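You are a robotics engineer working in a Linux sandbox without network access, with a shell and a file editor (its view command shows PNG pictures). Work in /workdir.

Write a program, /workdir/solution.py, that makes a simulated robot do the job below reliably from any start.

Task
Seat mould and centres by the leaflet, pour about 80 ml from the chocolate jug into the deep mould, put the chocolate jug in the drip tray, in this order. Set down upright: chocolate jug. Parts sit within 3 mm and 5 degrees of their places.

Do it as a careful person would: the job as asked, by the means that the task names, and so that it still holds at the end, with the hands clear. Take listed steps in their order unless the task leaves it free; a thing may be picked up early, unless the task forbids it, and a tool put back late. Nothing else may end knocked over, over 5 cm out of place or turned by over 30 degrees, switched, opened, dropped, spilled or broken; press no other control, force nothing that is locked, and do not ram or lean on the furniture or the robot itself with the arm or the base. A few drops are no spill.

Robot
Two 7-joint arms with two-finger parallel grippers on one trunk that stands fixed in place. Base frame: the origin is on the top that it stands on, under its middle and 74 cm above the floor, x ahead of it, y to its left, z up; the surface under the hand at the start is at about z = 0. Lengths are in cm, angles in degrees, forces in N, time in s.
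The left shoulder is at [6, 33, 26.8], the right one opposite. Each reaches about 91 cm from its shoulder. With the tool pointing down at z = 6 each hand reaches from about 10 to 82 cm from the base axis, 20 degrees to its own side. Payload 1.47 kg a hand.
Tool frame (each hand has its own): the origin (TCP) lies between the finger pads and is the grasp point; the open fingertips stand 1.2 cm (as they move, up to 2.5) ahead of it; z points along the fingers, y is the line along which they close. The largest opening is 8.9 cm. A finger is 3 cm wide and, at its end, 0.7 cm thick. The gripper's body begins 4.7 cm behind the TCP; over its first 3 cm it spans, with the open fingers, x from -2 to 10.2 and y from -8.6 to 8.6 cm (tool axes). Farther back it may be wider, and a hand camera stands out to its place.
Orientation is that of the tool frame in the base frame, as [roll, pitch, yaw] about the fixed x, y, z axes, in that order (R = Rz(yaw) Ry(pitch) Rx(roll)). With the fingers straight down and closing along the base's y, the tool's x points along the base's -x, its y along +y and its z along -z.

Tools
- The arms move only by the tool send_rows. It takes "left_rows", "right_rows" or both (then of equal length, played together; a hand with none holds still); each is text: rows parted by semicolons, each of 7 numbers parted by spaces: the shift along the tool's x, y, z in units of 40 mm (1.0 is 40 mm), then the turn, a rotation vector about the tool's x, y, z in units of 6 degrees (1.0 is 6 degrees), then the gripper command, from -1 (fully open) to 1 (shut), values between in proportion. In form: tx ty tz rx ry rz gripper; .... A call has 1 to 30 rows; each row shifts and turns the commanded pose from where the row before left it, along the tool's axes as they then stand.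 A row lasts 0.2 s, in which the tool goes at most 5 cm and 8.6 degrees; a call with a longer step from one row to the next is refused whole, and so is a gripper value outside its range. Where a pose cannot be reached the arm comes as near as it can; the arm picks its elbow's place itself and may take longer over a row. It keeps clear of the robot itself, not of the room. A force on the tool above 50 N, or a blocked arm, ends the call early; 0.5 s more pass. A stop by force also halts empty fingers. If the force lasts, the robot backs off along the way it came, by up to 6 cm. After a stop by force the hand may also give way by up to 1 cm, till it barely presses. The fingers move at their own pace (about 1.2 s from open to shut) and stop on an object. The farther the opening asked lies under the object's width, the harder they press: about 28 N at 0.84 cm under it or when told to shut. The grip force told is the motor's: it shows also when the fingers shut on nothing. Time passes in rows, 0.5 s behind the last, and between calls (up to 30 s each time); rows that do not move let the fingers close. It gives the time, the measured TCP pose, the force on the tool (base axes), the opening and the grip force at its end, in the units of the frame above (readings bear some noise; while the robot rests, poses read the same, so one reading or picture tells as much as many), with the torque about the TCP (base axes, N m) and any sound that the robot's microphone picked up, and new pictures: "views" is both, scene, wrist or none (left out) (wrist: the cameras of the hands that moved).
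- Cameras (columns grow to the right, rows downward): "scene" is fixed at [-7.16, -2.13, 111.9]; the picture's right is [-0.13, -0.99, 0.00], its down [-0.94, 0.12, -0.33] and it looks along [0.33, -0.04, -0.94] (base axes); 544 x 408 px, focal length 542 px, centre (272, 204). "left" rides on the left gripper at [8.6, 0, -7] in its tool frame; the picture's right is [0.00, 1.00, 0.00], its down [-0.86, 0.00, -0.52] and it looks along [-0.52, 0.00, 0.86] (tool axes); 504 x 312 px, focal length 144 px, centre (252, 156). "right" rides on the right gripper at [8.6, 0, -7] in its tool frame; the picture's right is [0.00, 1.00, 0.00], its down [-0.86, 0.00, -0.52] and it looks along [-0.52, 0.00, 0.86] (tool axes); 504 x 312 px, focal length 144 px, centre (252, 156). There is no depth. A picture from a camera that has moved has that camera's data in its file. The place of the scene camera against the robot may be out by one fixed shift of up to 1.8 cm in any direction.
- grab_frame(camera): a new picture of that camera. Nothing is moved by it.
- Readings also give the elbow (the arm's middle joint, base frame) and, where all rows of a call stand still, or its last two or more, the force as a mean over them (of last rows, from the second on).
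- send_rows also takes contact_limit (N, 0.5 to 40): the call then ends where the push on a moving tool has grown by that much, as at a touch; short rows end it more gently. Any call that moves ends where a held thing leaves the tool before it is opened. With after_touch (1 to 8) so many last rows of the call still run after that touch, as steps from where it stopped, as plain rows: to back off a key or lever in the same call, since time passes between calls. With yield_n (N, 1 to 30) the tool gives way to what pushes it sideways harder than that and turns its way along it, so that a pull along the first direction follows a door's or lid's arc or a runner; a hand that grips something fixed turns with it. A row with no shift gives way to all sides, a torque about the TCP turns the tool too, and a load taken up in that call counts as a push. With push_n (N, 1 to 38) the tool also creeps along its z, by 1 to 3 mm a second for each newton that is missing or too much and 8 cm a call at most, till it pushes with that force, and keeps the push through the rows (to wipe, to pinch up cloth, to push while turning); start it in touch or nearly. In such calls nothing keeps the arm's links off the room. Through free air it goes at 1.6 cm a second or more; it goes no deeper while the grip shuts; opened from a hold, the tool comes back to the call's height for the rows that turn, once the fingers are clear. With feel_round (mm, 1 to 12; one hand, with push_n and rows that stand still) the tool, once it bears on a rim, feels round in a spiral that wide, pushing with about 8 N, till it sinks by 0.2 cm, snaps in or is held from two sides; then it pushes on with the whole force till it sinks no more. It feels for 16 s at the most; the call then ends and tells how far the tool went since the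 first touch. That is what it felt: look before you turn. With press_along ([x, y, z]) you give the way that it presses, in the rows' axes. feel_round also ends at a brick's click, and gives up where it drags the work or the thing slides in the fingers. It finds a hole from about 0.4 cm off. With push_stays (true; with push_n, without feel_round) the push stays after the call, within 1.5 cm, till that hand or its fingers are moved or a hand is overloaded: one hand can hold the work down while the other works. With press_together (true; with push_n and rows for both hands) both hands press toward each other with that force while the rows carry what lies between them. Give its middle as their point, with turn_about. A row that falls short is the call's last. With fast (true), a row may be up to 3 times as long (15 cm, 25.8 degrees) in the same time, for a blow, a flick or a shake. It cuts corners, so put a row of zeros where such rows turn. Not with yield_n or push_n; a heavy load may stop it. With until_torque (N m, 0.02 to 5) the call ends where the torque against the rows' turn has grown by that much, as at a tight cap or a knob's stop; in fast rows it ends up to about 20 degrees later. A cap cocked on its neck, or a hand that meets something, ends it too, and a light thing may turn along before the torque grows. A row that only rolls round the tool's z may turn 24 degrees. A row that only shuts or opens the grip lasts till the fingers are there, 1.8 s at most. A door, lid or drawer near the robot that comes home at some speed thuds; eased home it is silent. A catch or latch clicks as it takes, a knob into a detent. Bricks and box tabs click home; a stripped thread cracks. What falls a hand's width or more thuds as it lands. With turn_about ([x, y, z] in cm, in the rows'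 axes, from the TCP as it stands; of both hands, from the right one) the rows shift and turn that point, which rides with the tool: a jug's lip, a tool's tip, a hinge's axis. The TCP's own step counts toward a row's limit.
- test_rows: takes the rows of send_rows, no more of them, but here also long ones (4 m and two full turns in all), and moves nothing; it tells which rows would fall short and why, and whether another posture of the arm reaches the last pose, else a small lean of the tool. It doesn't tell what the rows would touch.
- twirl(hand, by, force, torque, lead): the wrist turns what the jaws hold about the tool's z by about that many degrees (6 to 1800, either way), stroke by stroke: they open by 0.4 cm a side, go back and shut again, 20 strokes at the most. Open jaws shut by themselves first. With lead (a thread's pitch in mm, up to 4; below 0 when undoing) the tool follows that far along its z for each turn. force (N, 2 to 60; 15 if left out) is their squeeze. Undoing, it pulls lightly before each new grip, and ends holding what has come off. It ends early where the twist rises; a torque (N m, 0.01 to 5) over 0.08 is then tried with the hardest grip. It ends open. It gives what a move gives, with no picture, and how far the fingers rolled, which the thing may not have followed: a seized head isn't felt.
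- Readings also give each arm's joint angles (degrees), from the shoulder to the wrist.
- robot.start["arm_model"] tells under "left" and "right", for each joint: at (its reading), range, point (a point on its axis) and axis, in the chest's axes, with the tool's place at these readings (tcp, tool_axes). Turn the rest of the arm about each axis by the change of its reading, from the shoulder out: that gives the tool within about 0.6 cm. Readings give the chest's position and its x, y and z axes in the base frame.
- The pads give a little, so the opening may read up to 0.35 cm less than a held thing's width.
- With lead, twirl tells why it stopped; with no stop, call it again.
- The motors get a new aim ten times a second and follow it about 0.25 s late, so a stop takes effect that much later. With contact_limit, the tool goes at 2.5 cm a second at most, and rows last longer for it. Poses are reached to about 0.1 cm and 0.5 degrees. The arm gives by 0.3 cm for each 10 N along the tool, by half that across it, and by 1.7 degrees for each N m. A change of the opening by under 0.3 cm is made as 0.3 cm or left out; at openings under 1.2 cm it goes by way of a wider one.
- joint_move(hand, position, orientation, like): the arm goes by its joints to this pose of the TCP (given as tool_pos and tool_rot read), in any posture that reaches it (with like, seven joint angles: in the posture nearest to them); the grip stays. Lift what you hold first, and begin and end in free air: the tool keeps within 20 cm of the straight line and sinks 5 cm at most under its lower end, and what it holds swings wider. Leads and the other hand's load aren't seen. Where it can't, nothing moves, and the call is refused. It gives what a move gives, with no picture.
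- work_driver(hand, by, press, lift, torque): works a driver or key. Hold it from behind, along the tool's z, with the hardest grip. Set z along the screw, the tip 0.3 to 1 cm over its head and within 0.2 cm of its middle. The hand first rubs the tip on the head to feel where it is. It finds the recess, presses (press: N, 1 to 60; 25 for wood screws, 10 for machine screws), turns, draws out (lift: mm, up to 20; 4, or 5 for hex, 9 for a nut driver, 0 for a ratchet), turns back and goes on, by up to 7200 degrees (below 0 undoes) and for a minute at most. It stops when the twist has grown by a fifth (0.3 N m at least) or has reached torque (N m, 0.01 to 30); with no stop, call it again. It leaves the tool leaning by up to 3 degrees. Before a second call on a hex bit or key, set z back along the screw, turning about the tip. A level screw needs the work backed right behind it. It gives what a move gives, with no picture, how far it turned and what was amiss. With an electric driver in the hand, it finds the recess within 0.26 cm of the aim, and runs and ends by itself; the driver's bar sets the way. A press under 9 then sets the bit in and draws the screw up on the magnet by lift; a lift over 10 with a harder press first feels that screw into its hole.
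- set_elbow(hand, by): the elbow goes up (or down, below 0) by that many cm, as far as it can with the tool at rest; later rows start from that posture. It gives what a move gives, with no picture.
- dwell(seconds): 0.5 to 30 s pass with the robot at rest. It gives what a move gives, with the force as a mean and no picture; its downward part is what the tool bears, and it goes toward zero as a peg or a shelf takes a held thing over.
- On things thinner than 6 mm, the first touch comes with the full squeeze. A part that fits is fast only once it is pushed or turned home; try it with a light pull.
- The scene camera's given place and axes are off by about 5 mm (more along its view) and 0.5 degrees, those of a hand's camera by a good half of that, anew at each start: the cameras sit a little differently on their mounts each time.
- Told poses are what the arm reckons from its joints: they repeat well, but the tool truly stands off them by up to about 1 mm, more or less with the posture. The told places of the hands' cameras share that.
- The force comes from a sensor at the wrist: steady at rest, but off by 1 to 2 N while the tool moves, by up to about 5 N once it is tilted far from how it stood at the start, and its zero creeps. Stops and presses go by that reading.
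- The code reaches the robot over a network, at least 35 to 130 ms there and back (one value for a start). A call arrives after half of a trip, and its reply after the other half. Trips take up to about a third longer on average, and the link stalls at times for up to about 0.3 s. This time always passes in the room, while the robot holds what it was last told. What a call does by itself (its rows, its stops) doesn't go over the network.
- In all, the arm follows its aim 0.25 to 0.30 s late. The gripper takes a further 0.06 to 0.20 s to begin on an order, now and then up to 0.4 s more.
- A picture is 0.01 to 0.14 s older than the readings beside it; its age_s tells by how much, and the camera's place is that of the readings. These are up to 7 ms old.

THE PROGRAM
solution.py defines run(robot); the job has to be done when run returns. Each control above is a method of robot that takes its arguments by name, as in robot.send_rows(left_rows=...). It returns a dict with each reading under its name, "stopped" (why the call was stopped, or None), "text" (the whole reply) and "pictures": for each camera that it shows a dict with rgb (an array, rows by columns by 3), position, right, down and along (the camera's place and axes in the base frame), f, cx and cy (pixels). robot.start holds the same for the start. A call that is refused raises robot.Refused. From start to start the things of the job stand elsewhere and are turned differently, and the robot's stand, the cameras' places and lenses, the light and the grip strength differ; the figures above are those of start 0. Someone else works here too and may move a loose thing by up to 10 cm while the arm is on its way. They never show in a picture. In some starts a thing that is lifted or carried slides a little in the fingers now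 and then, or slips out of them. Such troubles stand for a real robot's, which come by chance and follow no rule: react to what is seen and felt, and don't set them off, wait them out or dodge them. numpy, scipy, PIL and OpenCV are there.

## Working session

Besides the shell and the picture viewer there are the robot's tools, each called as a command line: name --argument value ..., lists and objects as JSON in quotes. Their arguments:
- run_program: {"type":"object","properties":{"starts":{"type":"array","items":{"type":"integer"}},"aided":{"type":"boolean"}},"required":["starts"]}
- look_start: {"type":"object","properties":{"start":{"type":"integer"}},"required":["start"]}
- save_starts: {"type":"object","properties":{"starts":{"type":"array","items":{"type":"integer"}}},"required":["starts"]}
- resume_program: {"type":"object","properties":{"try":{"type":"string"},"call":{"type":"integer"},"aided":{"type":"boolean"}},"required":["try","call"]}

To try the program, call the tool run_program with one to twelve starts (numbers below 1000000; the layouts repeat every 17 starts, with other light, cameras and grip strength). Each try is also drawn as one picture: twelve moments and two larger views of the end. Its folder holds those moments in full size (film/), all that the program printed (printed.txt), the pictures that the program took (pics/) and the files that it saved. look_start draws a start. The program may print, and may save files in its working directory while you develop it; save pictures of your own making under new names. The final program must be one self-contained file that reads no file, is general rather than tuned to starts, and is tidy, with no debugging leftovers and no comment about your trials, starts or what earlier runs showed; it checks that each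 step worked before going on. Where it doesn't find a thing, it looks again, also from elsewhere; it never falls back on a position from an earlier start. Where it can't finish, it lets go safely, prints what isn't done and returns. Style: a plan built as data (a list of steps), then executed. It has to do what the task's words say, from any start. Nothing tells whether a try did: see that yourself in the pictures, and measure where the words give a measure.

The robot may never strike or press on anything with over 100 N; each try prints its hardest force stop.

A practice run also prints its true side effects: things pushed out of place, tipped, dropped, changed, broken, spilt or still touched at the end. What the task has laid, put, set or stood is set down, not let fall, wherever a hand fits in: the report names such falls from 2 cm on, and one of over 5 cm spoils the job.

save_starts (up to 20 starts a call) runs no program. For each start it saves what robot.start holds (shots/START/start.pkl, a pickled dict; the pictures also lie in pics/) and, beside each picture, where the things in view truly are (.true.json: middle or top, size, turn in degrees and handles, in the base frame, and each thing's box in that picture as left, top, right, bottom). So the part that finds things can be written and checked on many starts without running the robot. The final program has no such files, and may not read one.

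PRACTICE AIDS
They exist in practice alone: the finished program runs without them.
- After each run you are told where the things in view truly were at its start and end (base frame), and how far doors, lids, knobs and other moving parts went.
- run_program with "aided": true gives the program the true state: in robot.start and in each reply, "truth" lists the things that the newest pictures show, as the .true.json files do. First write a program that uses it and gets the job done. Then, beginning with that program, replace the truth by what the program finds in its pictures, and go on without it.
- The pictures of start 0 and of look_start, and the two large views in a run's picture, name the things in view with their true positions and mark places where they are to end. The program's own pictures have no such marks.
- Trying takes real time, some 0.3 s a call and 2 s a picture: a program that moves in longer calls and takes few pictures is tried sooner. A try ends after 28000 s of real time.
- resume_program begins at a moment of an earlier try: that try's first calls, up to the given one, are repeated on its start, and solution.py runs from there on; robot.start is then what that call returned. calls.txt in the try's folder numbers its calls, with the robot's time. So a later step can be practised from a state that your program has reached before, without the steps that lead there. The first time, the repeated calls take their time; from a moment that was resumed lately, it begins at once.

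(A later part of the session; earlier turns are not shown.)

```bash
cd /workdir && cat src/40_arms.py
```

```text
# ---------------------------------------------------------------- the arms

TRAVEL_ROOM, WIDE_BERTH = 1.0, 3.5  # the least gap round a moving hand, and the gap that an empty one tries to keep
LINK_ROOM = 0.8
SHOULDER_BULGE, PARKED_RADIUS = 8.7, 6.4
HOVER = 4.0
SHOULDER_UP = -np.eye(7)[1]
MOST_EFFORT, MOST_USES = 3.0, 4
STEADY, GENTLE, SLOW, CREEP = (2.0, 6.0), (1.0, 4.0), (0.45, 1.2), (0.18, 1.0)  # cm and degrees a row


def as_path(poses):
    """Poses as the lines (x, y, z, heading, pitch) of an array."""
    path = np.array([[*pose.pos, pose.heading, pose.pitch] for pose in poses])
    path[:, 3] = np.unwrap(path[:, 3], period=360)
    return path


def paced(path, pace):
    """The poses along a path in equal steps of at most pace = (cm, degrees), without its start."""
    steps = np.diff(path, axis=0)
    marks = np.cumsum([0, *np.maximum(length(steps[:, :3]) / pace[0], length(steps[:, 3:]) / pace[1]) + 1e-6])
    stops = np.linspace(0, marks[-1], int(marks[-1]) + 2)[1:]
    lines = np.stack([np.interp(stops, marks, column) for column in path.T], 1)
    return [Pose(line[:3], *line[3:]) for line in lines]


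def frames_of(poses):
    return [pose.frame for pose in poses]


def detours(start, goal):
    """Lists of poses by which to go from one pose to another: directly, then up, across and down."""
    yield [start, goal]
    top = max(start.pos[2], goal.pos[2])
    for height in [top] + [height for height in (11, 15, 23, 37) if height > top + 1]:
        raised = [replace(pose, pos=at_height(pose.pos, height)) for pose in (start, goal) if height > pose.pos[2] + 0.5]
        if raised:
            yield [start, *raised, goal]


class Arm:
    """One arm with its hand and camera."""

    def __init__(self, rig, hand):
        self.rig, self.hand = rig, hand
        self.model = Kinematics(rig.robot.start, hand)
        self.camera = Camera()
        self.asked = FULL_OPENING
        self.held, self.hold, self.origin, self.width = None, None, None, 0.0
        self.home = Pose(self.model.shoulder * Y + (48, 0, 37), 0.0, 10.0)
        postures = self.model.postures(self.home.frame)
        self.home_posture = postures[self.model.strain(postures).argmin()]
        links = self.model.links(self.home_posture[None])[0]
        housing = self.model.shoulder - SHOULDER_BULGE * self.model.side * Y
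        column = self.model.shoulder * (1, 1, 0) + grid([0.0, 1.2], [-1.2, 1.2], range(4, 27, 4))
        self.parked = np.vstack([links, np.linspace(housing, links[0], 7)[:-1], column,
                                 (housing + self.model.shoulder) / 2,
                                 self.home.frame.out(grid([0], [-5, 5], [-3, -10]))])

    # What the arm knows

    def reading(self, name):
        return self.rig.readings[f"{self.hand}_{name}"]

    @property
    def frame(self):
        rot = Rotation.from_euler("xyz", self.reading("tool_rot"), degrees=True).as_matrix()
        return Frame(np.array(self.reading("tool_pos")), rot)

    @property
    def pose(self):
        return Pose.of(self.frame)

    @property
    def posture(self):
        return np.array(self.reading("joint angles"))

    @property
    def has_jug(self):
        return self.held is not None and self.held.name == "jug"

    def azimuth(self, point):
        return bearing(point - self.model.shoulder)

    def twist(self, pose):
        return wrap(pose.heading - self.azimuth(pose.pos))

    def unhandiness(self, point):
        return abs(apart(point, self.model.shoulder) - 45) / 25 + 0.4 * (self is not self.rig.active)

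    # What it could do

    def gaps(self, points, touching=()):
        """How far points are from everything but the load and what may be touched, with the other arm at its home."""
        between = length(points[..., None, :] - self.rig.other(self).parked).min(-1) - PARKED_RADIUS
        return np.minimum(self.rig.gaps(points, (self.held, *touching)), between)

    def rooms(self, frames, opening=None, touching=()):
        """The gap round the hand at each frame: as it is, with what it holds, or else empty at that opening."""
        spheres, inland = hand_spheres(self.asked if opening is None else opening), np.inf
        if self.held and opening is None:
            load = self.hold.out(np.concatenate([part.skin(0.8) for part in self.held.parts]))
            spheres = np.concatenate([spheres, np.pad(load, ((0, 0), (0, 1)))])
            inland = self.rig.inland(np.array([frame.out(self.hold.pos) for frame in frames])) - 2
        points = np.array([frame.out(spheres[:, :3]) for frame in frames])
        return np.minimum((self.gaps(points, touching) - spheres[:, 3]).min(1), inland)

    def room(self, frames, opening=None, touching=()):
        return self.rooms(frames, opening, touching).min()

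    @property
    def berth(self):
        return TRAVEL_ROOM if self.held else WIDE_BERTH

    def clears(self, frames, berth):
        """Whether a way keeps a gap round the hand, as far as its ends allow."""
        rooms, places = self.rooms(frames), np.array([frame.pos for frame in frames])
        allowed = [rooms[end] - 0.1 + 0.2 * length(places - places[end]) for end in (0, -1)]
        return all(rooms >= np.min(allowed, 0).clip(max=berth))

    def link_room(self, postures):
        """The least gap round the arm in each of some postures."""
        return self.gaps(self.model.links(postures)).min(-1) - LINK_RADIUS

    def links_clear(self, postures):
        """Whether the arm keeps its distance through some postures, as far as the first allows."""
        rooms = self.link_room(postures)
        return rooms.min() > min(LINK_ROOM, rooms[0] - 0.1)

    def easiest(self, pose, near=None):
        """The easiest posture for a pose that keeps the arm clear, and its effort: infinite if there is none."""
        postures = self.model.postures(pose.frame)
        efforts = self.model.strain(postures)
        postures, efforts = postures[efforts < MOST_EFFORT], efforts[efforts < MOST_EFFORT]
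        if not len(postures):
            return None, np.inf
        room = self.link_room(postures)
        efforts = np.where(room > LINK_ROOM + 0.3, efforts + ramp(room, 4.0, LINK_ROOM), np.inf)
        best = (efforts + (0 if near is None else (abs(postures - near).max(1) / 200) ** 2)).argmin()
        return postures[best], efforts[best]

    def effort(self, *poses):
        """How awkward the worst of some poses is for this arm."""
        worst = 0.0
        for pose in poses:
            worst = max(worst, self.easiest(pose)[1]) if worst < np.inf else worst
        return worst

    def toil(self, pose, opening, touching=(), least=0.03):
        """How awkward and how tight it is to come down on a pose with the empty hand; infinite if it cannot be done."""
        room = self.room(frames_of([pose.raised(by) for by in (0, 1.5, HOVER)]), opening, touching)
        return self.effort(pose, pose.raised(HOVER)) + 1.5 * ramp(room, 0.9, 0) if room > least else np.inf

    def can_follow(self, poses, posture):
        """Whether rows from a posture through some poses keep the joints off their ends and the arm off everything."""
        postures = np.vstack([posture, self.model.track(posture, frames_of(poses))])
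        return (self.model.slack(postures[1:]).min() > 4 and abs(np.diff(postures, axis=0)).max() < 17
                and self.model.strain(postures[1:]).max() < MOST_EFFORT + 2 and self.links_clear(postures))

    def posture_for(self, pose, then=(), near=None):
        """An easy posture for a pose from which rows can go on through some more; None if there is none."""
        poses = [pose, *paced(as_path([pose, *then]), STEADY)]
        for hint, back in itertools.product([None] if near is None else [near, None], (poses[:1], poses[::-1])):
            posture, effort = self.easiest(back[0], hint)
            if effort < np.inf:
                posture = self.model.track(posture, frames_of(back))[-1]
                if self.can_follow(poses, posture):
                    return posture
        return None

    def can_swing(self, a, b, widest, berth):
        """Whether, between two postures, the arm and the hand keep clear and a jug stays level."""
        postures = np.linspace(a, b, int(abs(a - b).max() / 2) + 3)
        frames = self.model.tools(postures)
        if self.has_jug and max((frame @ self.hold).tilt for frame in frames) > 20:
            return False
        return (self.stray(a, b) < widest and self.model.slack(b).min() > 4 and self.links_clear(postures)
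                and self.clears(frames, berth))

    def stray(self, a, b):
        """How far the tool leaves its straight way between two postures; sinking under it counts fourfold."""
        places = self.model.chain(np.linspace(a, b, 21))[0][:, 7]
        return max(length(places - np.linspace(places[0], places[-1], 21)).max(),
                   4 * (places[[0, -1], 2].min() - places[:, 2].min()))

    # Moving in rows

    def rows(self, poses):
        frames = [self.frame] + frames_of(poses)
        steps = [a.inverse() @ b for a, b in zip(frames, frames[1:])]
        return [[*step.pos / 4, *Rotation.from_matrix(step.rot).as_rotvec(degrees=True) / 6] for step in steps]

    def send(self, rows, **options):
        grip = 1 - 2 * self.asked / FULL_OPENING
        text = "; ".join(" ".join(f"{value:.5f}" for value in (*row, grip)) for row in rows)
        return self.rig.call("send_rows", **{f"{self.hand}_rows": text}, **options)["stopped"]

    def play(self, poses, **options):
        """Goes through poses, one a row, and returns why it stopped early, if it did."""
        levelling = np.array(self.rows([self.pose])[0])
        if length(levelling) > 0.5:
            count = int(length(levelling)) + 1
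            self.send([levelling / count] * count)
        for first in range(0, len(poses), 29):
            stopped = self.send(self.rows(poses[first:first + 29]) + [[0] * 6], **options)
            if stopped:
                return stopped
        return None

    def confirm(self, goal, stopped=None):
        if stopped:
            raise Setback(f"the {self.hand} arm was stopped: {stopped}")
        if length(self.frame.pos - goal.pos) > 1.0:
            raise Blocked(f"the {self.hand} arm fell short of {np.round(goal.pos)}")

    def follow(self, path, pace):
        poses = paced(path, pace)
        self.confirm(poses[-1], self.play(poses))

    def escort(self, path):
        """Follows a path with the jug in short, guarded stretches and looks after each whether it has slid."""
        poses = paced(path, GENTLE)
        for first in range(0, len(poses), 4):
            stretch = poses[first:first + 4]
            self.confirm(stretch[-1], self.play(stretch, contact_limit=5.0))
            self.check_jug()

    def line(self, goal, pace=STEADY):
        self.follow(as_path([self.pose, goal]), pace)

    def rise(self, by, pace=STEADY):
        self.line(self.pose.raised(by), pace)

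    def feel(self, goal, limit, creep=1.8):
        """Goes down to a pose, the last stretch very slowly, until it meets that force; returns whether it did."""
        start = self.pose
        brink = goal.raised(np.clip(start.pos[2] - goal.pos[2], 0, creep))
        poses = paced(as_path([start, brink]), SLOW) + paced(as_path([brink, goal]), CREEP)
        if self.play(poses, contact_limit=limit):
            return True
        self.confirm(goal)
        return False

    def settle(self, goal):
        """Makes up for what the arm has missed a pose by."""
        for _ in range(3):
            if apart(self.frame.pos, goal.pos) > 0.04:
                self.line(goal, CREEP)

    def sweep(self, start, goal, bulge=0.0):
        """A path between two poses that bulges to its left by so much, with the hand turning evenly on the arm."""
        shares = np.linspace(0, 1, 25)[:, None]
        left = unit(np.cross(Z, goal.pos - start.pos))
        points = start.pos + shares * (goal.pos - start.pos) + bulge * np.sin(np.pi * shares) * left
        heading = np.unwrap([self.azimuth(point) for point in points], period=360)
        heading += np.linspace(self.twist(start), self.twist(goal), 25)
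        return np.column_stack([points, heading, np.linspace(start.pitch, goal.pitch, 25)])

    def row_way(self, goal, then=(), ceiling=np.inf):
        """The legs of the lowest clear way in rows to a pose, from which they can go on; None if there is none."""
        start = self.pose
        bulges = [bulge for bulge in (0, 5, -5, 10, -10, 16, -16, 24, -24) if abs(bulge) <= apart(start.pos, goal.pos)]
        ways = [stops for stops in detours(start, goal) if max(stop.pos[2] for stop in stops) < ceiling]
        onward = paced(as_path([goal, *then]), STEADY)
        for stops, bulge, late in itertools.product(ways, bulges, range(1 + (abs(goal.pitch - start.pitch) > 30))):
            if late:
                arrival = next(i for i, stop in enumerate(stops) if i and apart(stop.pos, goal.pos) < 0.01)
                stops = [*stops[:arrival], replace(stops[arrival], pitch=start.pitch), *stops[arrival:]]
            legs = [self.sweep(a, b, bulge) for a, b in zip(stops, stops[1:])]
            poses = paced(np.concatenate(legs), (1.2, 5.0))
            if self.clears(frames_of([start, *poses]), self.berth) and self.can_follow(poses + onward, self.posture):
                return legs
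        return None

    # Moving by the joints

    def swing(self, posture):
        """Goes into a posture; a wide swing is made in halves."""
        if self.stray(self.posture, posture) > 16:
            self.swing((self.posture + posture) / 2)
            return self.swing(posture)
        goal = self.model.tools(posture[None])[0]
        orientation = Rotation.from_matrix(goal.rot).as_euler("xyz", degrees=True)
        reply = self.rig.call("joint_move", hand=self.hand, position=goal.pos.tolist(),
                              orientation=orientation.tolist(), like=posture.tolist())
        self.confirm(goal, reply["stopped"])
        if self.has_jug:
            self.check_jug()

    def routes(self, goal, then):
        """Lists of postures by which the arm might swing to a pose, the lowest and shortest first."""
        start = self.pose
        *halfway, heading, pitch = self.sweep(start, goal)[12]
        ways = list(detours(start, goal))
        ways += [[start, Pose(at_height(halfway, z), heading, pitch), goal] for z in (15, 25, 37)]
        ways += [[*out, *back[1:]] for out in detours(start, self.home) for back in detours(self.home, goal)]
        for stops in ways:
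            postures = [self.posture]
            for stop in stops[1:]:
                postures.append(self.posture_for(stop, then if stop is goal else (), postures[-1]))
                if postures[-1] is None:
                    break
            else:
                yield postures
                if len(postures) == 2:
                    a, b = postures
                    yield from ([a, a + lift, b + lift, b] for lift in np.outer((15, 30), SHOULDER_UP))

    def joint_way(self, goal, then=()):
        """The postures of a clear way by the joints to a pose, for choice without wide swings; None if there is none."""
        limits = (16, self.berth), (40, self.berth), (40, TRAVEL_ROOM)
        for (widest, berth), routes in zip(limits, itertools.tee(self.routes(goal, then), len(limits))):
            for postures in routes:
                rooms = self.rooms(self.model.tools(np.array(postures)))
                if (rooms.min() > min(TRAVEL_ROOM, rooms[0], rooms[-1]) - 0.1
                        and all(self.can_swing(a, b, widest, berth) for a, b in zip(postures, postures[1:]))):
                    return postures[1:]
        return None

    def grow(self, tree, aim, steps):
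        """Adds to a tree of ways some short swings toward a posture; returns the way that gets nearest."""
        way = min(tree, key=lambda way: length(way[-1] - aim))
        for _ in range(steps):
            posture = way[-1] + (aim - way[-1]) * 15 / max(abs(aim - way[-1]).max(), 15)
            if not (length(aim - way[-1]) > 0.1 and self.room(self.model.tools(posture[None])) > TRAVEL_ROOM
                    and self.can_swing(way[-1], posture, 16, TRAVEL_ROOM)):
                break
            way = [*way, posture]
            tree.append(way)
        return way

    def winding_way(self, goal, then=()):
        """The postures of a way out of or into a tight place, searched for at random from both ends; or None."""
        end, random = self.posture_for(goal, then), np.random.default_rng(0)
        if end is None:
            return None
        trees = [[self.posture]], [[end]]
        for first in [0, 1] * 200:
            aim = random.dirichlet([0.5] * 3) @ [self.posture, end, self.home_posture] + random.normal(0, 20, 7)
            one = self.grow(trees[first], aim, 2)
            other = self.grow(trees[1 - first], one[-1], 20)
            if length(one[-1] - other[-1]) <= 0.1:
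                return self.shortened((one + other[-2::-1])[::-1 if first else 1])
        return None

    def shortened(self, postures):
        """The postures after the first that a way cannot do without."""
        skip = next(i for i in range(len(postures) - 1, 0, -1)
                    if i == 1 or self.can_swing(postures[0], postures[i], 16, self.berth))
        return [postures[skip], *(self.shortened(postures[skip:]) if skip < len(postures) - 1 else ())]

    # Getting somewhere

    def travel(self, goal, then=(), pace=STEADY):
        """Goes to a pose in free air: with a load for choice in rows, which keep it level, else by the joints."""
        follow = self.escort if self.has_jug else lambda leg: self.follow(leg, pace)
        means = [(self.joint_way, self.swing), (self.row_way, follow)]
        for plan, move in [*means[::-1 if self.held else 1], (self.winding_way, self.swing)]:
            way = plan(goal, then)
            if way:
                with suppress(Blocked):
                    for part in way:
                        move(part)
                    return
        raise Blocked(f"the {self.hand} arm finds no clear way to {np.round(goal.pos)}")

    def go(self, goal, then=(), pace=STEADY):
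        self.rig.give_way_to(self)
        self.travel(goal, then, pace)

    def withdraw(self):
        """Rises until the hand and its load are in free air."""
        rooms = self.rooms([self.pose.raised(by).frame for by in range(14)])
        height = np.argmax(rooms > min(self.berth + 0.2, rooms.max() - 0.05))
        if height:
            self.rise(height, GENTLE)

    def go_home(self):
        if length(self.frame.pos - self.home.pos) > 1:
            self.travel(self.home)

    # The hand and its camera

    def grip(self, opening):
        if opening != self.asked:
            self.asked = opening
            self.send([[0] * 6])

    def squeeze(self):
        """The grip force; a small one is read several times."""
        forces = [self.reading("grasp_force")]
        while np.mean(forces) < 1.0 - 0.2 * len(forces) and len(forces) < 4:
            self.rig.dwell(0.5)
            forces.append(self.reading("grasp_force"))
        return np.mean(forces)

    def is_gripping(self):
        return self.reading("opening") > max(self.width - 0.6, 1.2) and self.squeeze() > 0.18

    def take(self, thing):
        """Notes that a thing rides with the hand, as it now stands to it."""
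        if thing is not self.held:
            self.origin, self.width = thing.frame, self.reading("opening")
        self.held, self.hold = thing, self.frame.inverse() @ thing.frame

    def sight_jug(self):
        """Measures where the jug in the hand is."""
        found = slid_jug(self.look().past_fingers(), self.held.frame)
        if found.support < LEAST_SUPPORT["jug"]:
            raise Setback("the jug does not sit in the hand as it should")
        return found.frame

    def measure_jug(self):
        self.held.frame = self.sight_jug()
        self.take(self.held)

    def check_jug(self):
        """Looks whether the jug has slid; if it seems so, once more with the arm at rest."""
        for _ in range(2):
            if length(self.sight_jug().pos - self.held.frame.pos) < 0.22:
                return
            self.rig.dwell(1.0)
        self.measure_jug()
        raise Setback("the jug has slid in the hand")

    def let_go(self, opening):
        self.held = None
        self.grip(opening)

    def look(self):
        picture = self.rig.call("grab_frame", camera=self.hand)["pictures"][self.hand]
        return View(picture, self.camera, self.frame, self.reading("opening"))


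def choice(arm, pose):
    """What tells one choice of an arm and a pose from another."""
    return arm.hand, *np.round([*pose.pos / 2, pose.heading % 360 / 30, pose.pitch / 10])


class Rig:
    """The robot, its latest readings and the things round it."""

    def __init__(self, robot):
        self.robot, self.readings = robot, dict(robot.start)
        self.arms = [Arm(self, "left"), Arm(self, "right")]
        self.active, self.chosen, self.last_choice = None, Counter(), None
        self.table, self.things = None, []
        self.fixtures = [Thing("trunk", ORIGIN, TRUNK)]
        self.fixtures += [Thing("arm base", Frame.level(at_height(arm.model.shoulder, 0), 0), ARM_BASE)
                          for arm in self.arms]

    def call(self, control, **arguments):
        try:
            reply = getattr(self.robot, control)(**arguments)
        except self.robot.Refused as refusal:
            raise Blocked(f"{control} was refused: {refusal}") from None
        self.readings.update(reply)
        for arm in self.arms:
            if arm.held:
                arm.held.frame = arm.frame @ arm.hold
        return reply

    def dwell(self, seconds):
        self.call("dwell", seconds=seconds)

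    def gaps(self, points, touching=()):
        """How far points are from the table, the fixtures and all things but those that may be touched."""
        gaps = np.full(points.shape[:-1], np.inf) if TABLE in touching else points[..., 2]
        low, high = points.reshape(-1, 3).min(0), points.reshape(-1, 3).max(0)
        for thing in self.things + self.fixtures:
            near = length(thing.frame.pos - np.clip(thing.frame.pos, low, high)) < thing.radius + 10
            if near and thing not in touching:
                gaps = np.minimum(gaps, thing.distance(points))
        return gaps

    def inland(self, points):
        """How far points are inside the table's edge."""
        return -flat_distance(self.table.parts, self.table.frame.into(points))

    def other(self, arm):
        return self.arms[arm is self.arms[0]]

    def give_way_to(self, arm):
        """Sends the other arm home before this one works."""
        self.other(arm).go_home()
        self.active = arm

    def observe(self, point, distance, heading=None, pitch=10.0, arms=None):
        """Looks at a point from about that distance, heading and pitch; at pitch 10 straight from above."""
        options = []
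        for arm, farther, turned, tipped in itertools.product(arms or self.arms, (0, 6, 14), range(-180, 180, 20),
                                                              (0, -15, 15, 30)):
            facing = turned + (arm.azimuth(point) if heading is None else heading)
            pose = pose_with(CAMERA_PLACE + (distance + farther) * SIGHT_LINE, point, facing, pitch + tipped)
            cost = farther / 3 + abs(tipped) / 10 + abs(turned) / (150 if heading is None else 40)
            options.append((cost + arm.unhandiness(point), arm, pose))
        feasible = ((arm, pose) for _, arm, pose in sorted(options, key=lambda option: option[0])
                    if arm.room([pose.frame]) > TRAVEL_ROOM + 0.5 and arm.effort(pose) < 1.6)
        for arm, pose in itertools.islice(feasible, 6):
            with suppress(Blocked):
                arm.go(pose)
                return arm.look()
        raise Blocked(f"no hand can look at {np.round(point)}")

    def uses(self, arm, pose):
        return self.chosen[choice(arm, pose)]

    def note_choice(self, arm, pose):
        self.last_choice = choice(arm, pose)
        self.chosen[self.last_choice] += 1

    def choose(self, options):
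        """The cheapest of some (cost, arm, pose, ...); one that was chosen before counts as dearer each time."""
        options = [option for option in options if option[0] < np.inf and self.uses(*option[1:3]) < MOST_USES]
        if not options:
            return None
        best = min(options, key=lambda option: option[0] + 0.6 * self.uses(*option[1:3]))
        self.note_choice(*best[1:3])
        return best[1:]

    def rule_out_last_choice(self):
        self.chosen[self.last_choice] = MOST_USES
```

```bash
cd /workdir && cat src/50_bench.py src/90_plan.py
```

```text
# ---------------------------------------------------------------- what is on the table

OVERLOOKS = ((48, 33, 0, 10), (46, 12, -15, -12), (62, 14, -10, 30))  # x, y, heading and pitch of the left hand
PLATES = {"carrier", "board", "tray"}
SEATED = Frame.level(CARRIER.high * Z, 0)  # the mould, in the carrier's axes


def seat(cavity):
    """Where the middle of a centre belongs, in the mould's axes."""
    pocket = CAVITIES[cavity]
    return np.array([pocket.x, pocket.y, pocket.low - CENTRE.low])


class Bench(Rig):
    """The robot with all that it has found and done."""

    def __init__(self, robot):
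        super().__init__(robot)
        self.recipe, self.views = [], []
        self.seated, self.doubts, self.mould_in_doubt = {}, Counter(), False
        self.first_fill = None

    def __getitem__(self, name):
        return next(thing for thing in self.things if thing.name == name)

    @property
    def centres(self):
        return [thing for thing in self.things if thing.name in LOOKS]

    def screens(self, thing):
        """The things that may hide part of a thing."""
        return [other for other in self.things if other is not thing and other.name in ("mould", "jug", *LOOKS)
                and other.distance(thing.frame.pos) < thing.radius + 5]

    def floor(self, points):
        """The height of what a centre would stand on."""
        heights = np.zeros(points.shape[:-1])
        for name, part in (("board", BOARD), ("carrier", CARRIER), ("mould", replace(MOULD, high=CAVITY.high))):
            frame = self[name].frame
            heights = np.where(flat_distance([part], frame.into(points)) < 0, frame.pos[2] + part.high, heights)
        in_cavity = flat_distance(CAVITIES.values(), self["mould"].frame.into(points)) < 0
        return heights - in_cavity * (CAVITY.high - CAVITY.low)

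    def free_places(self, near, clearance, but=None):
        """Places on the bare table with so much room round them, the nearest first."""
        points = grid(range(18, 80, 3), range(-60, 61, 3), [0.0])
        points = points[np.minimum(self.inland(points) - 2, self.gaps(points + 0.5 * Z, (TABLE, but))) > clearance]
        return points[length(points - at_height(near, 0)).argsort()]

    # Looking for things

    def overview(self):
        views = []
        for arm in self.arms:
            for x, y, heading, pitch in OVERLOOKS:
                side = arm.model.side
                with suppress(Blocked):
                    arm.go(Pose(np.array([x, side * y, arm.home.pos[2]]), side * heading, pitch))
                    views.append(arm.look())
        return views

    def lookouts(self, distance, near):
        """Views of one part of the table after another."""
        points = grid(range(14, 100, 22), range(-55, 56, 22), [0.0])
        points = points[self.table.distance(points) < 1]
        for point in points[length(points - near).argsort()]:
            with suppress(Blocked):
                yield self.observe(point, distance)

    def spot(self, name, chart):
        """The level frame at which a chart shows a thing on the table, or None; a plate is not where another is."""
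        sign, allowed = SIGNS[name], self.table.distance(chart.points) < 0.01
        for thing in self.things:
            if name in PLATES and thing.name in PLATES - {name}:
                allowed &= thing.distance(chart.points) > 0.01
        frame, score = chart.match(chart.layer(sign.looks, sign.height), sign.stencil, sign.reach, sign.yaws, allowed)
        return frame if score > sign.least else None

    def find(self, name, views):
        """Where on the table a thing is; while some views do not show it, more are taken from elsewhere."""
        views, lookouts = list(views), self.lookouts(42, self.table.frame.pos)
        while True:
            frame = self.spot(name, Chart(views[-8:]))
            if frame:
                return frame
            views.append(next(lookouts, None))
            if views[-1] is None:
                raise Setback(f"the {name} is nowhere to be seen")

    def measure(self, thing, views, ways=LEVEL, reaches=(6, 3, 2)):
        """Corrects a thing's frame from some views and returns whether they bear it out."""
        squashed = thing.name == "mould" and any(arm.held is thing for arm in self.arms)
        shape = SHAPES["held mould" if squashed else thing.name]
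        found = best_of(fit(shape, thing.frame, views, ways, some, self.screens(thing)) for some in (reaches, (3, 2)))
        if found.support < LEAST_SUPPORT[thing.name] or found.count < 30:
            return False
        thing.frame = found.frame
        return True

    def check_place(self, name, view, ways=LEVEL, leeway=0.6, reaches=(6, 3, 2)):
        """Measures a thing again, which has to be about where it was."""
        thing = self[name]
        before = thing.frame
        if not self.measure(thing, [view], ways, reaches) or apart(thing.frame.pos, before.pos) > leeway:
            thing.frame = before
            raise Setback(f"the {name} is not where it was")

    def locate(self, name, distance=22.0):
        """Looks at a thing from above, wherever it has got to, measures it and returns the view."""
        thing = self[name]
        for farther in (0, 0, 12, None, 0):
            if farther is None:
                self.move(thing, self.find(name, self.overview()))
                continue
            aim = at_height(thing.frame.pos, SIGNS[name].height)
            view = self.observe(aim, distance + farther)
            frame = self.spot(name, Chart.around([view], aim, 28, 0.4))
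            if frame:
                self.move(thing, frame)
                ways = FREE if name == "mould" else LEVEL
                if apart(frame.pos, aim) < 4 and self.measure(thing, [view], ways, (8, 5, 3, 2)):
                    if name == "jug":
                        self.orient_jug(view)
                    return view
        raise Setback(f"the {name} cannot be made out")

    def orient_jug(self, view):
        """Measures the jug anew, on the table or in the tray, with its spout wherever that fits best."""
        jug = self["jug"]
        place = at_height(jug.frame.pos, TRAY_FLOOR * (self["tray"].distance(jug.frame.pos) < 0.5))
        place = fit(SHAPES["jug"], Frame.level(place, jug.frame.yaw), [view], SHIFTS[:2], (4, 2)).frame.pos
        jug.frame = best_of(fit(SHAPES["jug"], Frame.level(place, yaw), [view], LEVEL, (3, 2))
                            for yaw in range(0, 360, 12)).frame

    @staticmethod
    def move(thing, frame):
        """Notes a rough new place; all but the jug look the same when turned half round."""
        yaw = thing.frame.yaw + wrap(frame.yaw - thing.frame.yaw, 360 if thing.name == "jug" else 180)
        thing.frame = Frame.level(at_height(frame.pos, thing.frame.pos[2]), yaw)

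    # Keeping count of the centres

    def notice_centres(self, chart):
        """Adds the centres that a chart newly shows, forgets loose ones that it lacks, and returns its blobs."""
        chart.views = [view.without(self["leaflet"]) for view in chart.views]
        allowed = self.table.distance(chart.points) < 0.01
        for thing in self.things + self.fixtures:
            if thing.name not in (*LOOKS, *PLATES, "mould"):
                allowed &= thing.distance(chart.points + 2 * Z) > (3.0 if thing.name == "jug" else 0.6)
        blobs = list(chart.centres(allowed))
        unseen = chart.points[np.isnan(chart.layer(green, 2.0))]
        for centre in self.centres:
            place = at_height(centre.frame.pos, 0)
            in_view = (length(place - chart.points.mean((0, 1))) < 0.3 * chart.step * len(chart.points)
                       and length(unseen - place).min(initial=9) > 1.5)
            there = any(kind == centre.name and apart(blob, place) < 2.0 for kind, blob in blobs)
            if in_view and not there and centre not in self.seated.values():
                self.things.remove(centre)
        for kind, blob in blobs:
            if all(apart(blob, centre.frame.pos) > 2.2 + 0.6 * (kind == centre.name) for centre in self.centres):
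                self.things.append(Thing(kind, Frame.level(at_height(blob, self.floor(blob) + 1), 0), (CENTRE,)))
        return blobs

    def loose_centre(self, kind):
        """The unseated centre of a kind that is nearest to the mould; if none is known, the table is searched."""
        mould = self["mould"].frame.pos
        lookouts = self.lookouts(26, mould)
        while True:
            loose = [centre for centre in self.centres
                     if centre.name == kind and centre not in self.seated.values() and self.doubts[centre] < 2]
            if loose:
                return min(loose, key=lambda centre: (self.doubts[centre], apart(centre.frame.pos, mould)))
            view = next(lookouts, None)
            if view is None:
                self.doubts.clear()
                raise Setback(f"no {kind} centre is left to be seen")
            self.notice_centres(Chart.around([view], view.frame.pos, 20, 0.3))

    def refit(self, centre, views):
        """Fits a centre again at the height and in the attitude that it is thought to have."""
        shape = SHAPES["standing centre" if centre.frame.tilt < 3 else "centre"]
        return fit(shape, centre.frame, views, sliding(centre.frame), (4, 2.5, 2), self.screens(centre))

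    def study(self, centre):
        """Finds out exactly where and how a centre stands or lies, and returns the views that show it."""
        blobs = []
        with suppress(Blocked):
            view = self.observe(centre.frame.pos, 17)
            blobs = [blob for kind, blob in self.notice_centres(Chart.around([view], centre.frame.pos, 14, 0.25))
                     if kind == centre.name and apart(blob, centre.frame.pos) < 2.0]
        if not blobs:
            self.things = [thing for thing in self.things if thing is not centre]
            raise Setback(f"the {centre.name} centre is not to be seen where it was")
        blob = min(blobs, key=lambda blob: apart(blob, centre.frame.pos))
        centre.frame = Frame.level(at_height(blob, self.floor(blob) + 1), 0)
        standing = self.refit(centre, [view])
        reach = 0.9 if self["mould"].distance(blob) < 2 else 2.0
        floors = self.floor(standing.frame.pos + reach * toward(np.arange(0, 360, 30)))
        lying = best_of(fit(SHAPES["centre"], frame, [view], ROLLING, (3, 2)) for frame in lying_at(centre.frame.pos))
        if standing.support > max(0.7, lying.support + 0.1) and np.ptp(floors) < 0.1:
            centre.frame = standing.frame
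            return [view]

        views = [view]
        for turned in (0, 90):
            along = bearing(lying.frame.rot[:, 2]) + turned
            heading = self.active.azimuth(blob) + wrap(along - self.active.azimuth(blob), 180)
            with suppress(Blocked):
                views.append(self.observe(centre.frame.pos, 16, heading, 45))
        best = best_of(fit(SHAPES["centre"], frame, views, ROUND, (4, 3, 2, 2), self.screens(centre))
                       for frame in (standing.frame, *lying_at(lying.frame.pos)))
        if best.support < 0.55:
            self.doubts[centre] += 1
            raise Setback(f"the {centre.name} centre cannot be made out")
        place, axis = best.frame.pos, best.frame.rot[:, 2] * np.sign(best.frame.rot[2, 2])
        lean, rest = np.degrees(np.arccos(axis[2])), self.floor(place) + 1
        if abs(place[2] - rest) < 0.4 and lean < 10:
            centre.frame = Frame.level(at_height(place, rest), 0)
            centre.frame = self.refit(centre, views).frame
        elif abs(place[2] - rest) < 0.4 and lean > 78:
            centre.frame = leaning(at_height(place, rest), bearing(axis), 90)
        else:
            centre.frame = leaning(place, bearing(axis), lean)
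        return views


def leaning(place, heading, lean):
    return Frame(place, turn(Z, heading) @ turn(Y, lean))


def lying_at(place):
    return [leaning(place, heading, 90) for heading in range(0, 180, 30)]


def survey(bench):
    """Finds the table, a wall by it and everything on it."""
    views = [arm.look() for arm in bench.arms]
    for arm in bench.arms:
        arm.go_home()
    views += bench.overview()
    for camera in (arm.camera for arm in bench.arms):
        camera.table = max((view.table_colour() for view in views if view.camera is camera), key=strength)
    chart = Chart(views)
    bench.table = chart.table()
    bench.fixtures = [thing for thing in bench.fixtures if thing.name != "wall"] + list(chart.walls(bench.table))
    bench.things = []
    for name in SIGNS:
        bench.things.append(Thing(name, bench.find(name, views), PARTS[name]))
    bench["leaflet"].frame @= SHEET_LEAN
    mould = bench["mould"]
    bench.things.append(Thing("rest", mould.frame, (MOULD_REST,)))
    mould.frame @= Frame.level(MOULD_REST.high * Z, 0)
    bench.notice_centres(Chart(views, step=0.4))
    bench.views = views


def calibrate_camera(bench, arm):
    """Learns how a camera sits on its hand by looking at the carrier from three sides."""
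    carrier, board = bench["carrier"], bench["board"]
    views = [bench.observe(carrier.frame.pos, distance, arm.azimuth(carrier.frame.pos) + twist, pitch, [arm])
             for twist, distance, pitch in ((-90, 25, 10), (0, 21, 25), (90, 25, 10))]
    bench.move(carrier, bench.find("carrier", views))
    found = calibrate(SHAPES["carrier"], carrier.frame, views)
    if found.support < 0.85:
        arm.camera.error = np.zeros(6)
        carrier.frame, board.frame = board.frame, carrier.frame
        raise Setback("the carrier's outline does not fit; it may have been mixed up with the board")
    carrier.frame = found.frame
    bench.views += views


def study_leaflet(bench):
    sheet, views = bench["leaflet"].frame, []
    bench.measure(bench["board"], bench.views)
    for aim, distance, turned in (((6, 17, 0), 30, 0), ((8, 21, 0), 24, 20), ((0, 10, 0), 26, -20)):
        views.append(bench.observe(sheet.out(aim), distance, sheet.yaw + 90 + turned, 55))
        for some in (views[-1:], views):
            with suppress(Setback):
                bench.recipe = read_leaflet(some, sheet)
                return
    bench["leaflet"].frame = bench.find("leaflet", bench.overview()) @ SHEET_LEAN
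    raise Setback("the leaflet cannot be read")
# ---------------------------------------------------------------- the plan

AMOUNT = 80.0


@dataclass(frozen=True)
class Step:
    text: str
    action: object
    arguments: tuple = ()
    attempts: int = 4


def clear_hands(bench):
    for arm in bench.arms:
        arm.withdraw()
        arm.go_home()


def preparation(bench):
    return [Step("find the things on the table", survey),
            *(Step(f"check the {arm.hand} camera", calibrate_camera, (arm,)) for arm in bench.arms),
            Step("read the leaflet", study_leaflet)]


def job(bench):
    return [Step("seat the mould on the carrier", seat_mould, attempts=6),
            *(Step(f"seat a {kind} centre in row {cavity[0] + 1}, place {cavity[1] + 1}", seat_centre, (kind, cavity), 12)
              for cavity, kind in bench.recipe),
            Step("check that all centres are seated", check_centres),
            Step(f"pour {AMOUNT:.0f} ml into the mould", pour, (AMOUNT, 6.0), 10),
            Step("stand the jug in the drip tray", stand_jug_in_tray, attempts=10),
            Step("check the amount and top it up if need be", pour, (AMOUNT, 12.0), 6),
            Step("check that the jug is in the drip tray", stand_jug_in_tray, attempts=10)]


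def carry_out(bench, step):
    """Tries a step, freeing the hands after each setback, and returns whether it worked."""
    for _ in range(step.attempts):
        try:
            step.action(bench, *step.arguments)
            return True
        except Setback as setback:
            print(f"{step.text}: {setback}")
            if isinstance(setback, Blocked):
                bench.rule_out_last_choice()
            recover(bench)
    return False


def execute(bench, plan):
    """Carries out steps in their order and returns those that are left undone."""
    return list(itertools.dropwhile(lambda step: carry_out(bench, step), plan))


def run(robot):
    bench = Bench(robot)
    undone = execute(bench, preparation(bench))
    undone = undone + job(bench) if undone else execute(bench, job(bench))
    undone += execute(bench, [Step("take the hands clear", clear_hands)])
    print("Not done: " + "; ".join(step.text for step in undone) if undone else "All done.")
```

```bash
cd /workdir && cat dev/rp.py dev/log.py; ls runs/045_start348 runs/045_start348/pics
```

```text
"""replay helpers for S.pkl written by dev/log.py"""
import pickle,sys,glob,os
from sol import *
np.set_printoptions(suppress=True,precision=2,linewidth=200)
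def load(run): return pickle.load(open(glob.glob(f'/workdir/runs/{run}*/S.pkl')[0],'rb'))
def view(s,cam=None):
    v=View.__new__(View); v.told=Frame(*s['told']); v.focal=s['focal']; v.middle=s['middle']; v.tool=Frame(*s['tool']); v.opening=s['opening']; v.rgb=s['rgb']; v.images={}
    if cam is None: cam=Camera(); cam.error=s['error']; cam.table=s['table']
    v.camera=cam; return v
def true(s,name,pos=None):
    c=[t for t in s['truth'] or [] if name in t['name']]
    return c[0] if pos is None else min(c,key=lambda t:apart(t.get('centre',t.get('top')),pos))
class Fake:
    class Refused(Exception): pass
    def __init__(s,n=0): s.start=pickle.load(open(f'/workdir/shots/{n}/start.pkl','rb'))
def bench_at(s,n=0):
    b=Bench(Fake(n))
    for name,pos,rot in s['things']: b.things.append(Thing(name,Frame(pos,rot),PARTS.get(name,(MOULD_REST,) if name=='rest' else (CENTRE,))))
    return b
def bgr(s): return np.ascontiguousarray(s['rgb'][:,:,::-1])
def sheet(ims,cols,f='/tmp/m.png'):
    ims=list(ims); ims+=[np.zeros_like(ims[0])]*(-len(ims)%cols)
    cv2.imwrite(f,np.vstack([np.hstack(ims[i:i+cols]) for i in range(0,len(ims),cols)]))
def label(im,t,k=1):
    im=cv2.resize(im,None,fx=k,fy=k,interpolation=cv2.INTER_CUBIC) if k!=1 else im.copy(); cv2.putText(im,str(t),(4,16),0,0.5,(0,255,255),1); return im
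def crop(s,p,r=40,k=3,t=''):
    u,v=view(s).project(np.array(p,float)).round().astype(int); im=cv2.copyMakeBorder(bgr(s),300,300,300,300,0); u=np.clip(u,-200,700);v=np.clip(v,-200,500)
    return label(im[v+300-r:v+300+r,u+300-r:u+300+r],t,k)
class Sim:
    """kinematic stand-in for the robot: prints what is asked"""
    class Refused(Exception): pass
    def __init__(s,run):
        s.start=pickle.load(open(glob.glob(f'/workdir/runs/{run}*/start.pkl')[0],'rb')); s.quiet=False
    def put(s,arm,q):
        f=arm.model.tools(np.array(q,float)[None])[0]; h=arm.hand
        r={f'{h}_tool_pos':f.pos,f'{h}_tool_rot':Rotation.from_matrix(f.rot).as_euler('xyz',degrees=True),f'{h}_joint angles':np.array(q,float),'stopped':None}
        s.b.readings.update(r); return r
    def joint_move(s,hand,position,orientation,like):
        a=s.b.arms[hand=='right']; p=Pose.of(a.model.tools(np.array(like)[None])[0])
        if not s.quiet: print(' joint',hand,np.round(like).astype(int),p.pos,f'h{p.heading:.0f} p{p.pitch:.0f} stray {a.stray(a.posture,np.array(like)):.1f}')
        return s.put(a,like)
    def send_rows(s,left_rows=None,right_rows=None,**k):
        a=s.b.arms[left_rows is None]; f=a.frame; fs=[]
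        for r in (left_rows or right_rows).split(';'):
            v=np.array(r.split(),float); f=f.nudged(np.r_[v[:3]*4,v[3:6]*6]); fs.append(f)
        q=a.model.track(a.posture,fs)[-1]; p=Pose.of(f)
        if not s.quiet: print(' rows',a.hand,len(fs),q.round().astype(int),p.pos,f'h{p.heading:.0f} p{p.pitch:.0f}')
        return s.put(a,q)
    def dwell(s,seconds): return {}
def world(run,i):
    """bench as it stood at view i of a run, the other arm at home"""
    s=load(run)[i]; r=Sim(run); b=r.b=Bench(r)
    for name,pos,rot in s['things']: b.things.append(Thing(name,Frame(pos,rot),PARTS.get(name,(MOULD_REST,) if name=='rest' else (CENTRE,))))
    b.fixtures+=[Thing('wall',Frame(*w),(WALL,)) for w in s['walls']]
    b.table=Thing('table',Frame(*s['top'][:2]),(Prism(*s['top'][2:],-1.,0.),))
    for a in b.arms:
        if a.hand==s['hand']: r.put(a,s['q']); b.active=a; a.asked=s['opening']
        else: r.put(a,a.easiest(a.home)[0])
    return b,b.active,s
# dev hook: logs calls, fits and truth; does not change behaviour
import pickle as _pk, time as _time, sys as _sys, traceback as _tb
_LOG=open('log.txt','w'); _S=[]; _B={}
np.set_printoptions(suppress=True,precision=2,linewidth=200)
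def _log(*a):
    b=_B.get('b'); print(f"{b.readings['t']:6.1f}" if b else '',*a,file=_LOG,flush=True)
_call=Rig.call
def _callw(self,control,**k):
    _B['b']=self; _B['n']=_B.get('n',0)+1
    try: r=_call(self,control,**k)
    except Setback as e: _log('  REFUSED',str(e)[:60],k.get('hand'),np.round(k.get('like',0)).tolist(),np.round(k.get('position',0),1)); raise
    if r.get('truth') is not None:
        old=_B.get('truth') or []; _B['truth']=r['truth']; P=lambda t:np.array(t.get('centre',t.get('top')))
        for t in r['truth']:
            o=min([u for u in old if u['name']==t['name']],key=lambda u:length(P(u)-P(t)),default=None); h=[a.held for a in self.arms if a.held]
            if o and len(old)==len(r['truth']) and (length(P(o)-P(t))>0.45 or abs(o.get('tilt',0)-t.get('tilt',0))>6) and not (h and h[0].name in t['name'] and length(h[0].frame.pos-P(t))<(0.45 if h[0].name in LOOKS else 5.5)): _log('    TRUTH',t['name'],P(o),o.get('tilt'),'->',P(t),t.get('tilt'))
    if control!='grab_frame':
        h=k.get('hand') or ('left' if 'left_rows' in k else 'right' if 'right_rows' in k else self.active.hand); a=self.arms[h=='right']; p=a.pose
        _log(f"  #{_B['n']} {control[:5]} {h[0]} {p.pos} h{wrap(p.heading):.0f} p{p.pitch:.0f} q{a.posture.round().astype(int).tolist() if control=='joint_move' else ''} o{a.reading('opening')} g{a.reading('grasp_force')} F{a.reading('contact_force')}",(r.get('stopped') or '').replace('the force on the tool changed by as much as was asked','TOUCH').split(';')[0],r.get('sound') or '','<'.join(_sys._getframe(i).f_code.co_name for i in (3,4,5)) if control=='send_rows' else '')
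    return r
Rig.call=_callw
_look=Arm.look
def _lookw(self):
    v=_look(self); f=_sys._getframe(1); names=[]
    while f and len(names)<3: names.append(f.f_code.co_name); f=f.f_back
    v.index=len(_S)
    _S.append(dict(tag='<'.join(names),hand=self.hand,rgb=v.rgb,told=(v.told.pos,v.told.rot),focal=v.focal,middle=v.middle,tool=(v.tool.pos,v.tool.rot),opening=v.opening,truth=_B.get('truth'),error=self.camera.error.copy(),table=self.camera.table,things=[(t.name,t.frame.pos,t.frame.rot) for t in self.rig.things],walls=[(t.frame.pos,t.frame.rot) for t in self.rig.fixtures if t.name=='wall'],top=self.rig.table and (self.rig.table.frame.pos,self.rig.table.frame.rot,self.rig.table.parts[0].long,self.rig.table.parts[0].wide),q=self.posture))
    _log(f"  #{_B['n']} look {v.index} {_S[-1]['tag']}")
    return v
Arm.look=_lookw
def _true(name,pos):
    c=[t for t in _B.get('truth') or [] if name in t['name']]
    if not c: return ''
    t=min(c,key=lambda t:apart(t.get('centre',t.get('top')),pos)); p=np.array(t.get('centre',t.get('top')))
    return f"true {p} y{t['yaw']} t{t.get('tilt')} d{(pos-p)[:2]}"
_fit=fit
def fit(shape,frame,views,*a,**k):
    F=_fit(shape,frame,views,*a,**k); n=next((n for n,s in SHAPES.items() if s is shape),None); who=_sys._getframe(1).f_code.co_name
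    if n and who not in('<genexpr>','slid_jug'): _log(f"    fit {n} {[getattr(v,'index',-1) for v in views][-3:]} s{F.support:.2f}/{F.count} {F.frame.pos} y{F.frame.yaw:.1f} t{F.frame.tilt:.1f} moved{F.frame.pos-frame.pos}",_true(n.split()[-1],F.frame.pos))
    return F
def _wrap(name,after=None):
    f=globals()[name]
    def g(*a,**k):
        r=f(*a,**k); _log('   ',name,after(r,*a) if after else r); return r
    globals()[name]=g
_wrap('pinch',lambda r,b,a,c:f"{c.name} {a.asked} {a.reading('grasp_force')}"); _wrap("contents"); _wrap("gauge"); _wrap('seat_miss',lambda r,b,c,cav:f"{r:.2f} {b['mould'].frame.into(c.frame.pos)-seat(cav)}"); _wrap('mould_is_seated'); _wrap('tilt_keeping')
_meas=Bench.measure
def _measw(self,t,views,*a,**k):
    global best_of
    keep=best_of; got=[]; f0=t.frame
    def bo(fits): got.append(keep(fits)); return got[-1]
    best_of=bo
    try: r=_meas(self,t,views,*a,**k)
    finally: best_of=keep
    F=got[-1]; _log(f"    fit {t.name} {[getattr(v,'index',-1) for v in views][-3:]} s{F.support:.2f}/{F.count} {F.frame.pos} y{F.frame.yaw:.1f} t{F.frame.tilt:.1f} moved{F.frame.pos-f0.pos}",_true(t.name,F.frame.pos)); return r
Bench.measure=_measw
_oj=Bench.orient_jug
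def _ojw(self,v): _oj(self,v); f=self['jug'].frame; _log(f'    oriented {f.pos} {f.yaw:.0f}',_true('jug',f.pos))
Bench.orient_jug=_ojw
_sj=Arm.sight_jug
def _sjw(self):
    global slid_jug
    keep=slid_jug; got=[]
    def sj(*a): got.append(keep(*a)); return got[-1]
    slid_jug=sj; f0=self.held.frame
    try: return _sj(self)
    finally:
        slid_jug=keep
        if got: F=got[-1]; t=[t for t in _B.get('truth') or [] if 'jug' in t['name']]; _log(f"    sight s{F.support:.2f}/{F.count} {F.frame.pos} t{F.frame.tilt:.0f} moved{F.frame.pos-f0.pos}", t and f"true {np.array(t[0].get('centre',t[0].get('top')))} t{t[0].get('tilt')}")
Arm.sight_jug=_sjw
_study=Bench.study
def _studyw(self,c):
    r=_study(self,c); _log('    studied',c.name,c.frame.pos,f'tilt {c.frame.tilt:.0f} axis {bearing(c.frame.rot[:,2]):.0f}',_true(c.name,c.frame.pos),len(self.centres)); return r
Bench.study=_studyw
_co=carry_out
def carry_out(bench,step):
    _B['b']=bench; _log('STEP',step.text,f"(call {_B.get('n',0)})")
    if _B.get('stop') and _B['stop'] in step.text: return False
    return _co(bench,step)
_rec=recover
def recover(bench):
    _log('SETBACK',_sys.exc_info()[1]); _rec(bench)
_run=run
def run(robot):
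    t0=_time.time(); c0=_time.process_time()
    try: _run(robot)
    finally:
        _pk.dump({k:v for k,v in robot.start.items() if k!='pictures'},open('start.pkl','wb')); _pk.dump(_S,open('S.pkl','wb')); print(f"real {_time.time()-t0:.0f} cpu {_time.process_time()-c0:.0f} pics {len(_S)}")
runs/045_start348:
S.pkl
calls.txt
film
film.png
log.txt
pics
printed.txt
solution.py
start.pkl

runs/045_start348/pics:
000_left.json
000_left.png
000_right.json
000_right.png
000_scene.json
000_scene.png
001_left.json
001_left.png
002_right.json
002_right.png
007_left.json
007_left.png
009_left.json
009_left.png
011_left.json
011_left.png
015_right.json
015_right.png
017_right.json
017_right.png
020_right.json
020_right.png
```

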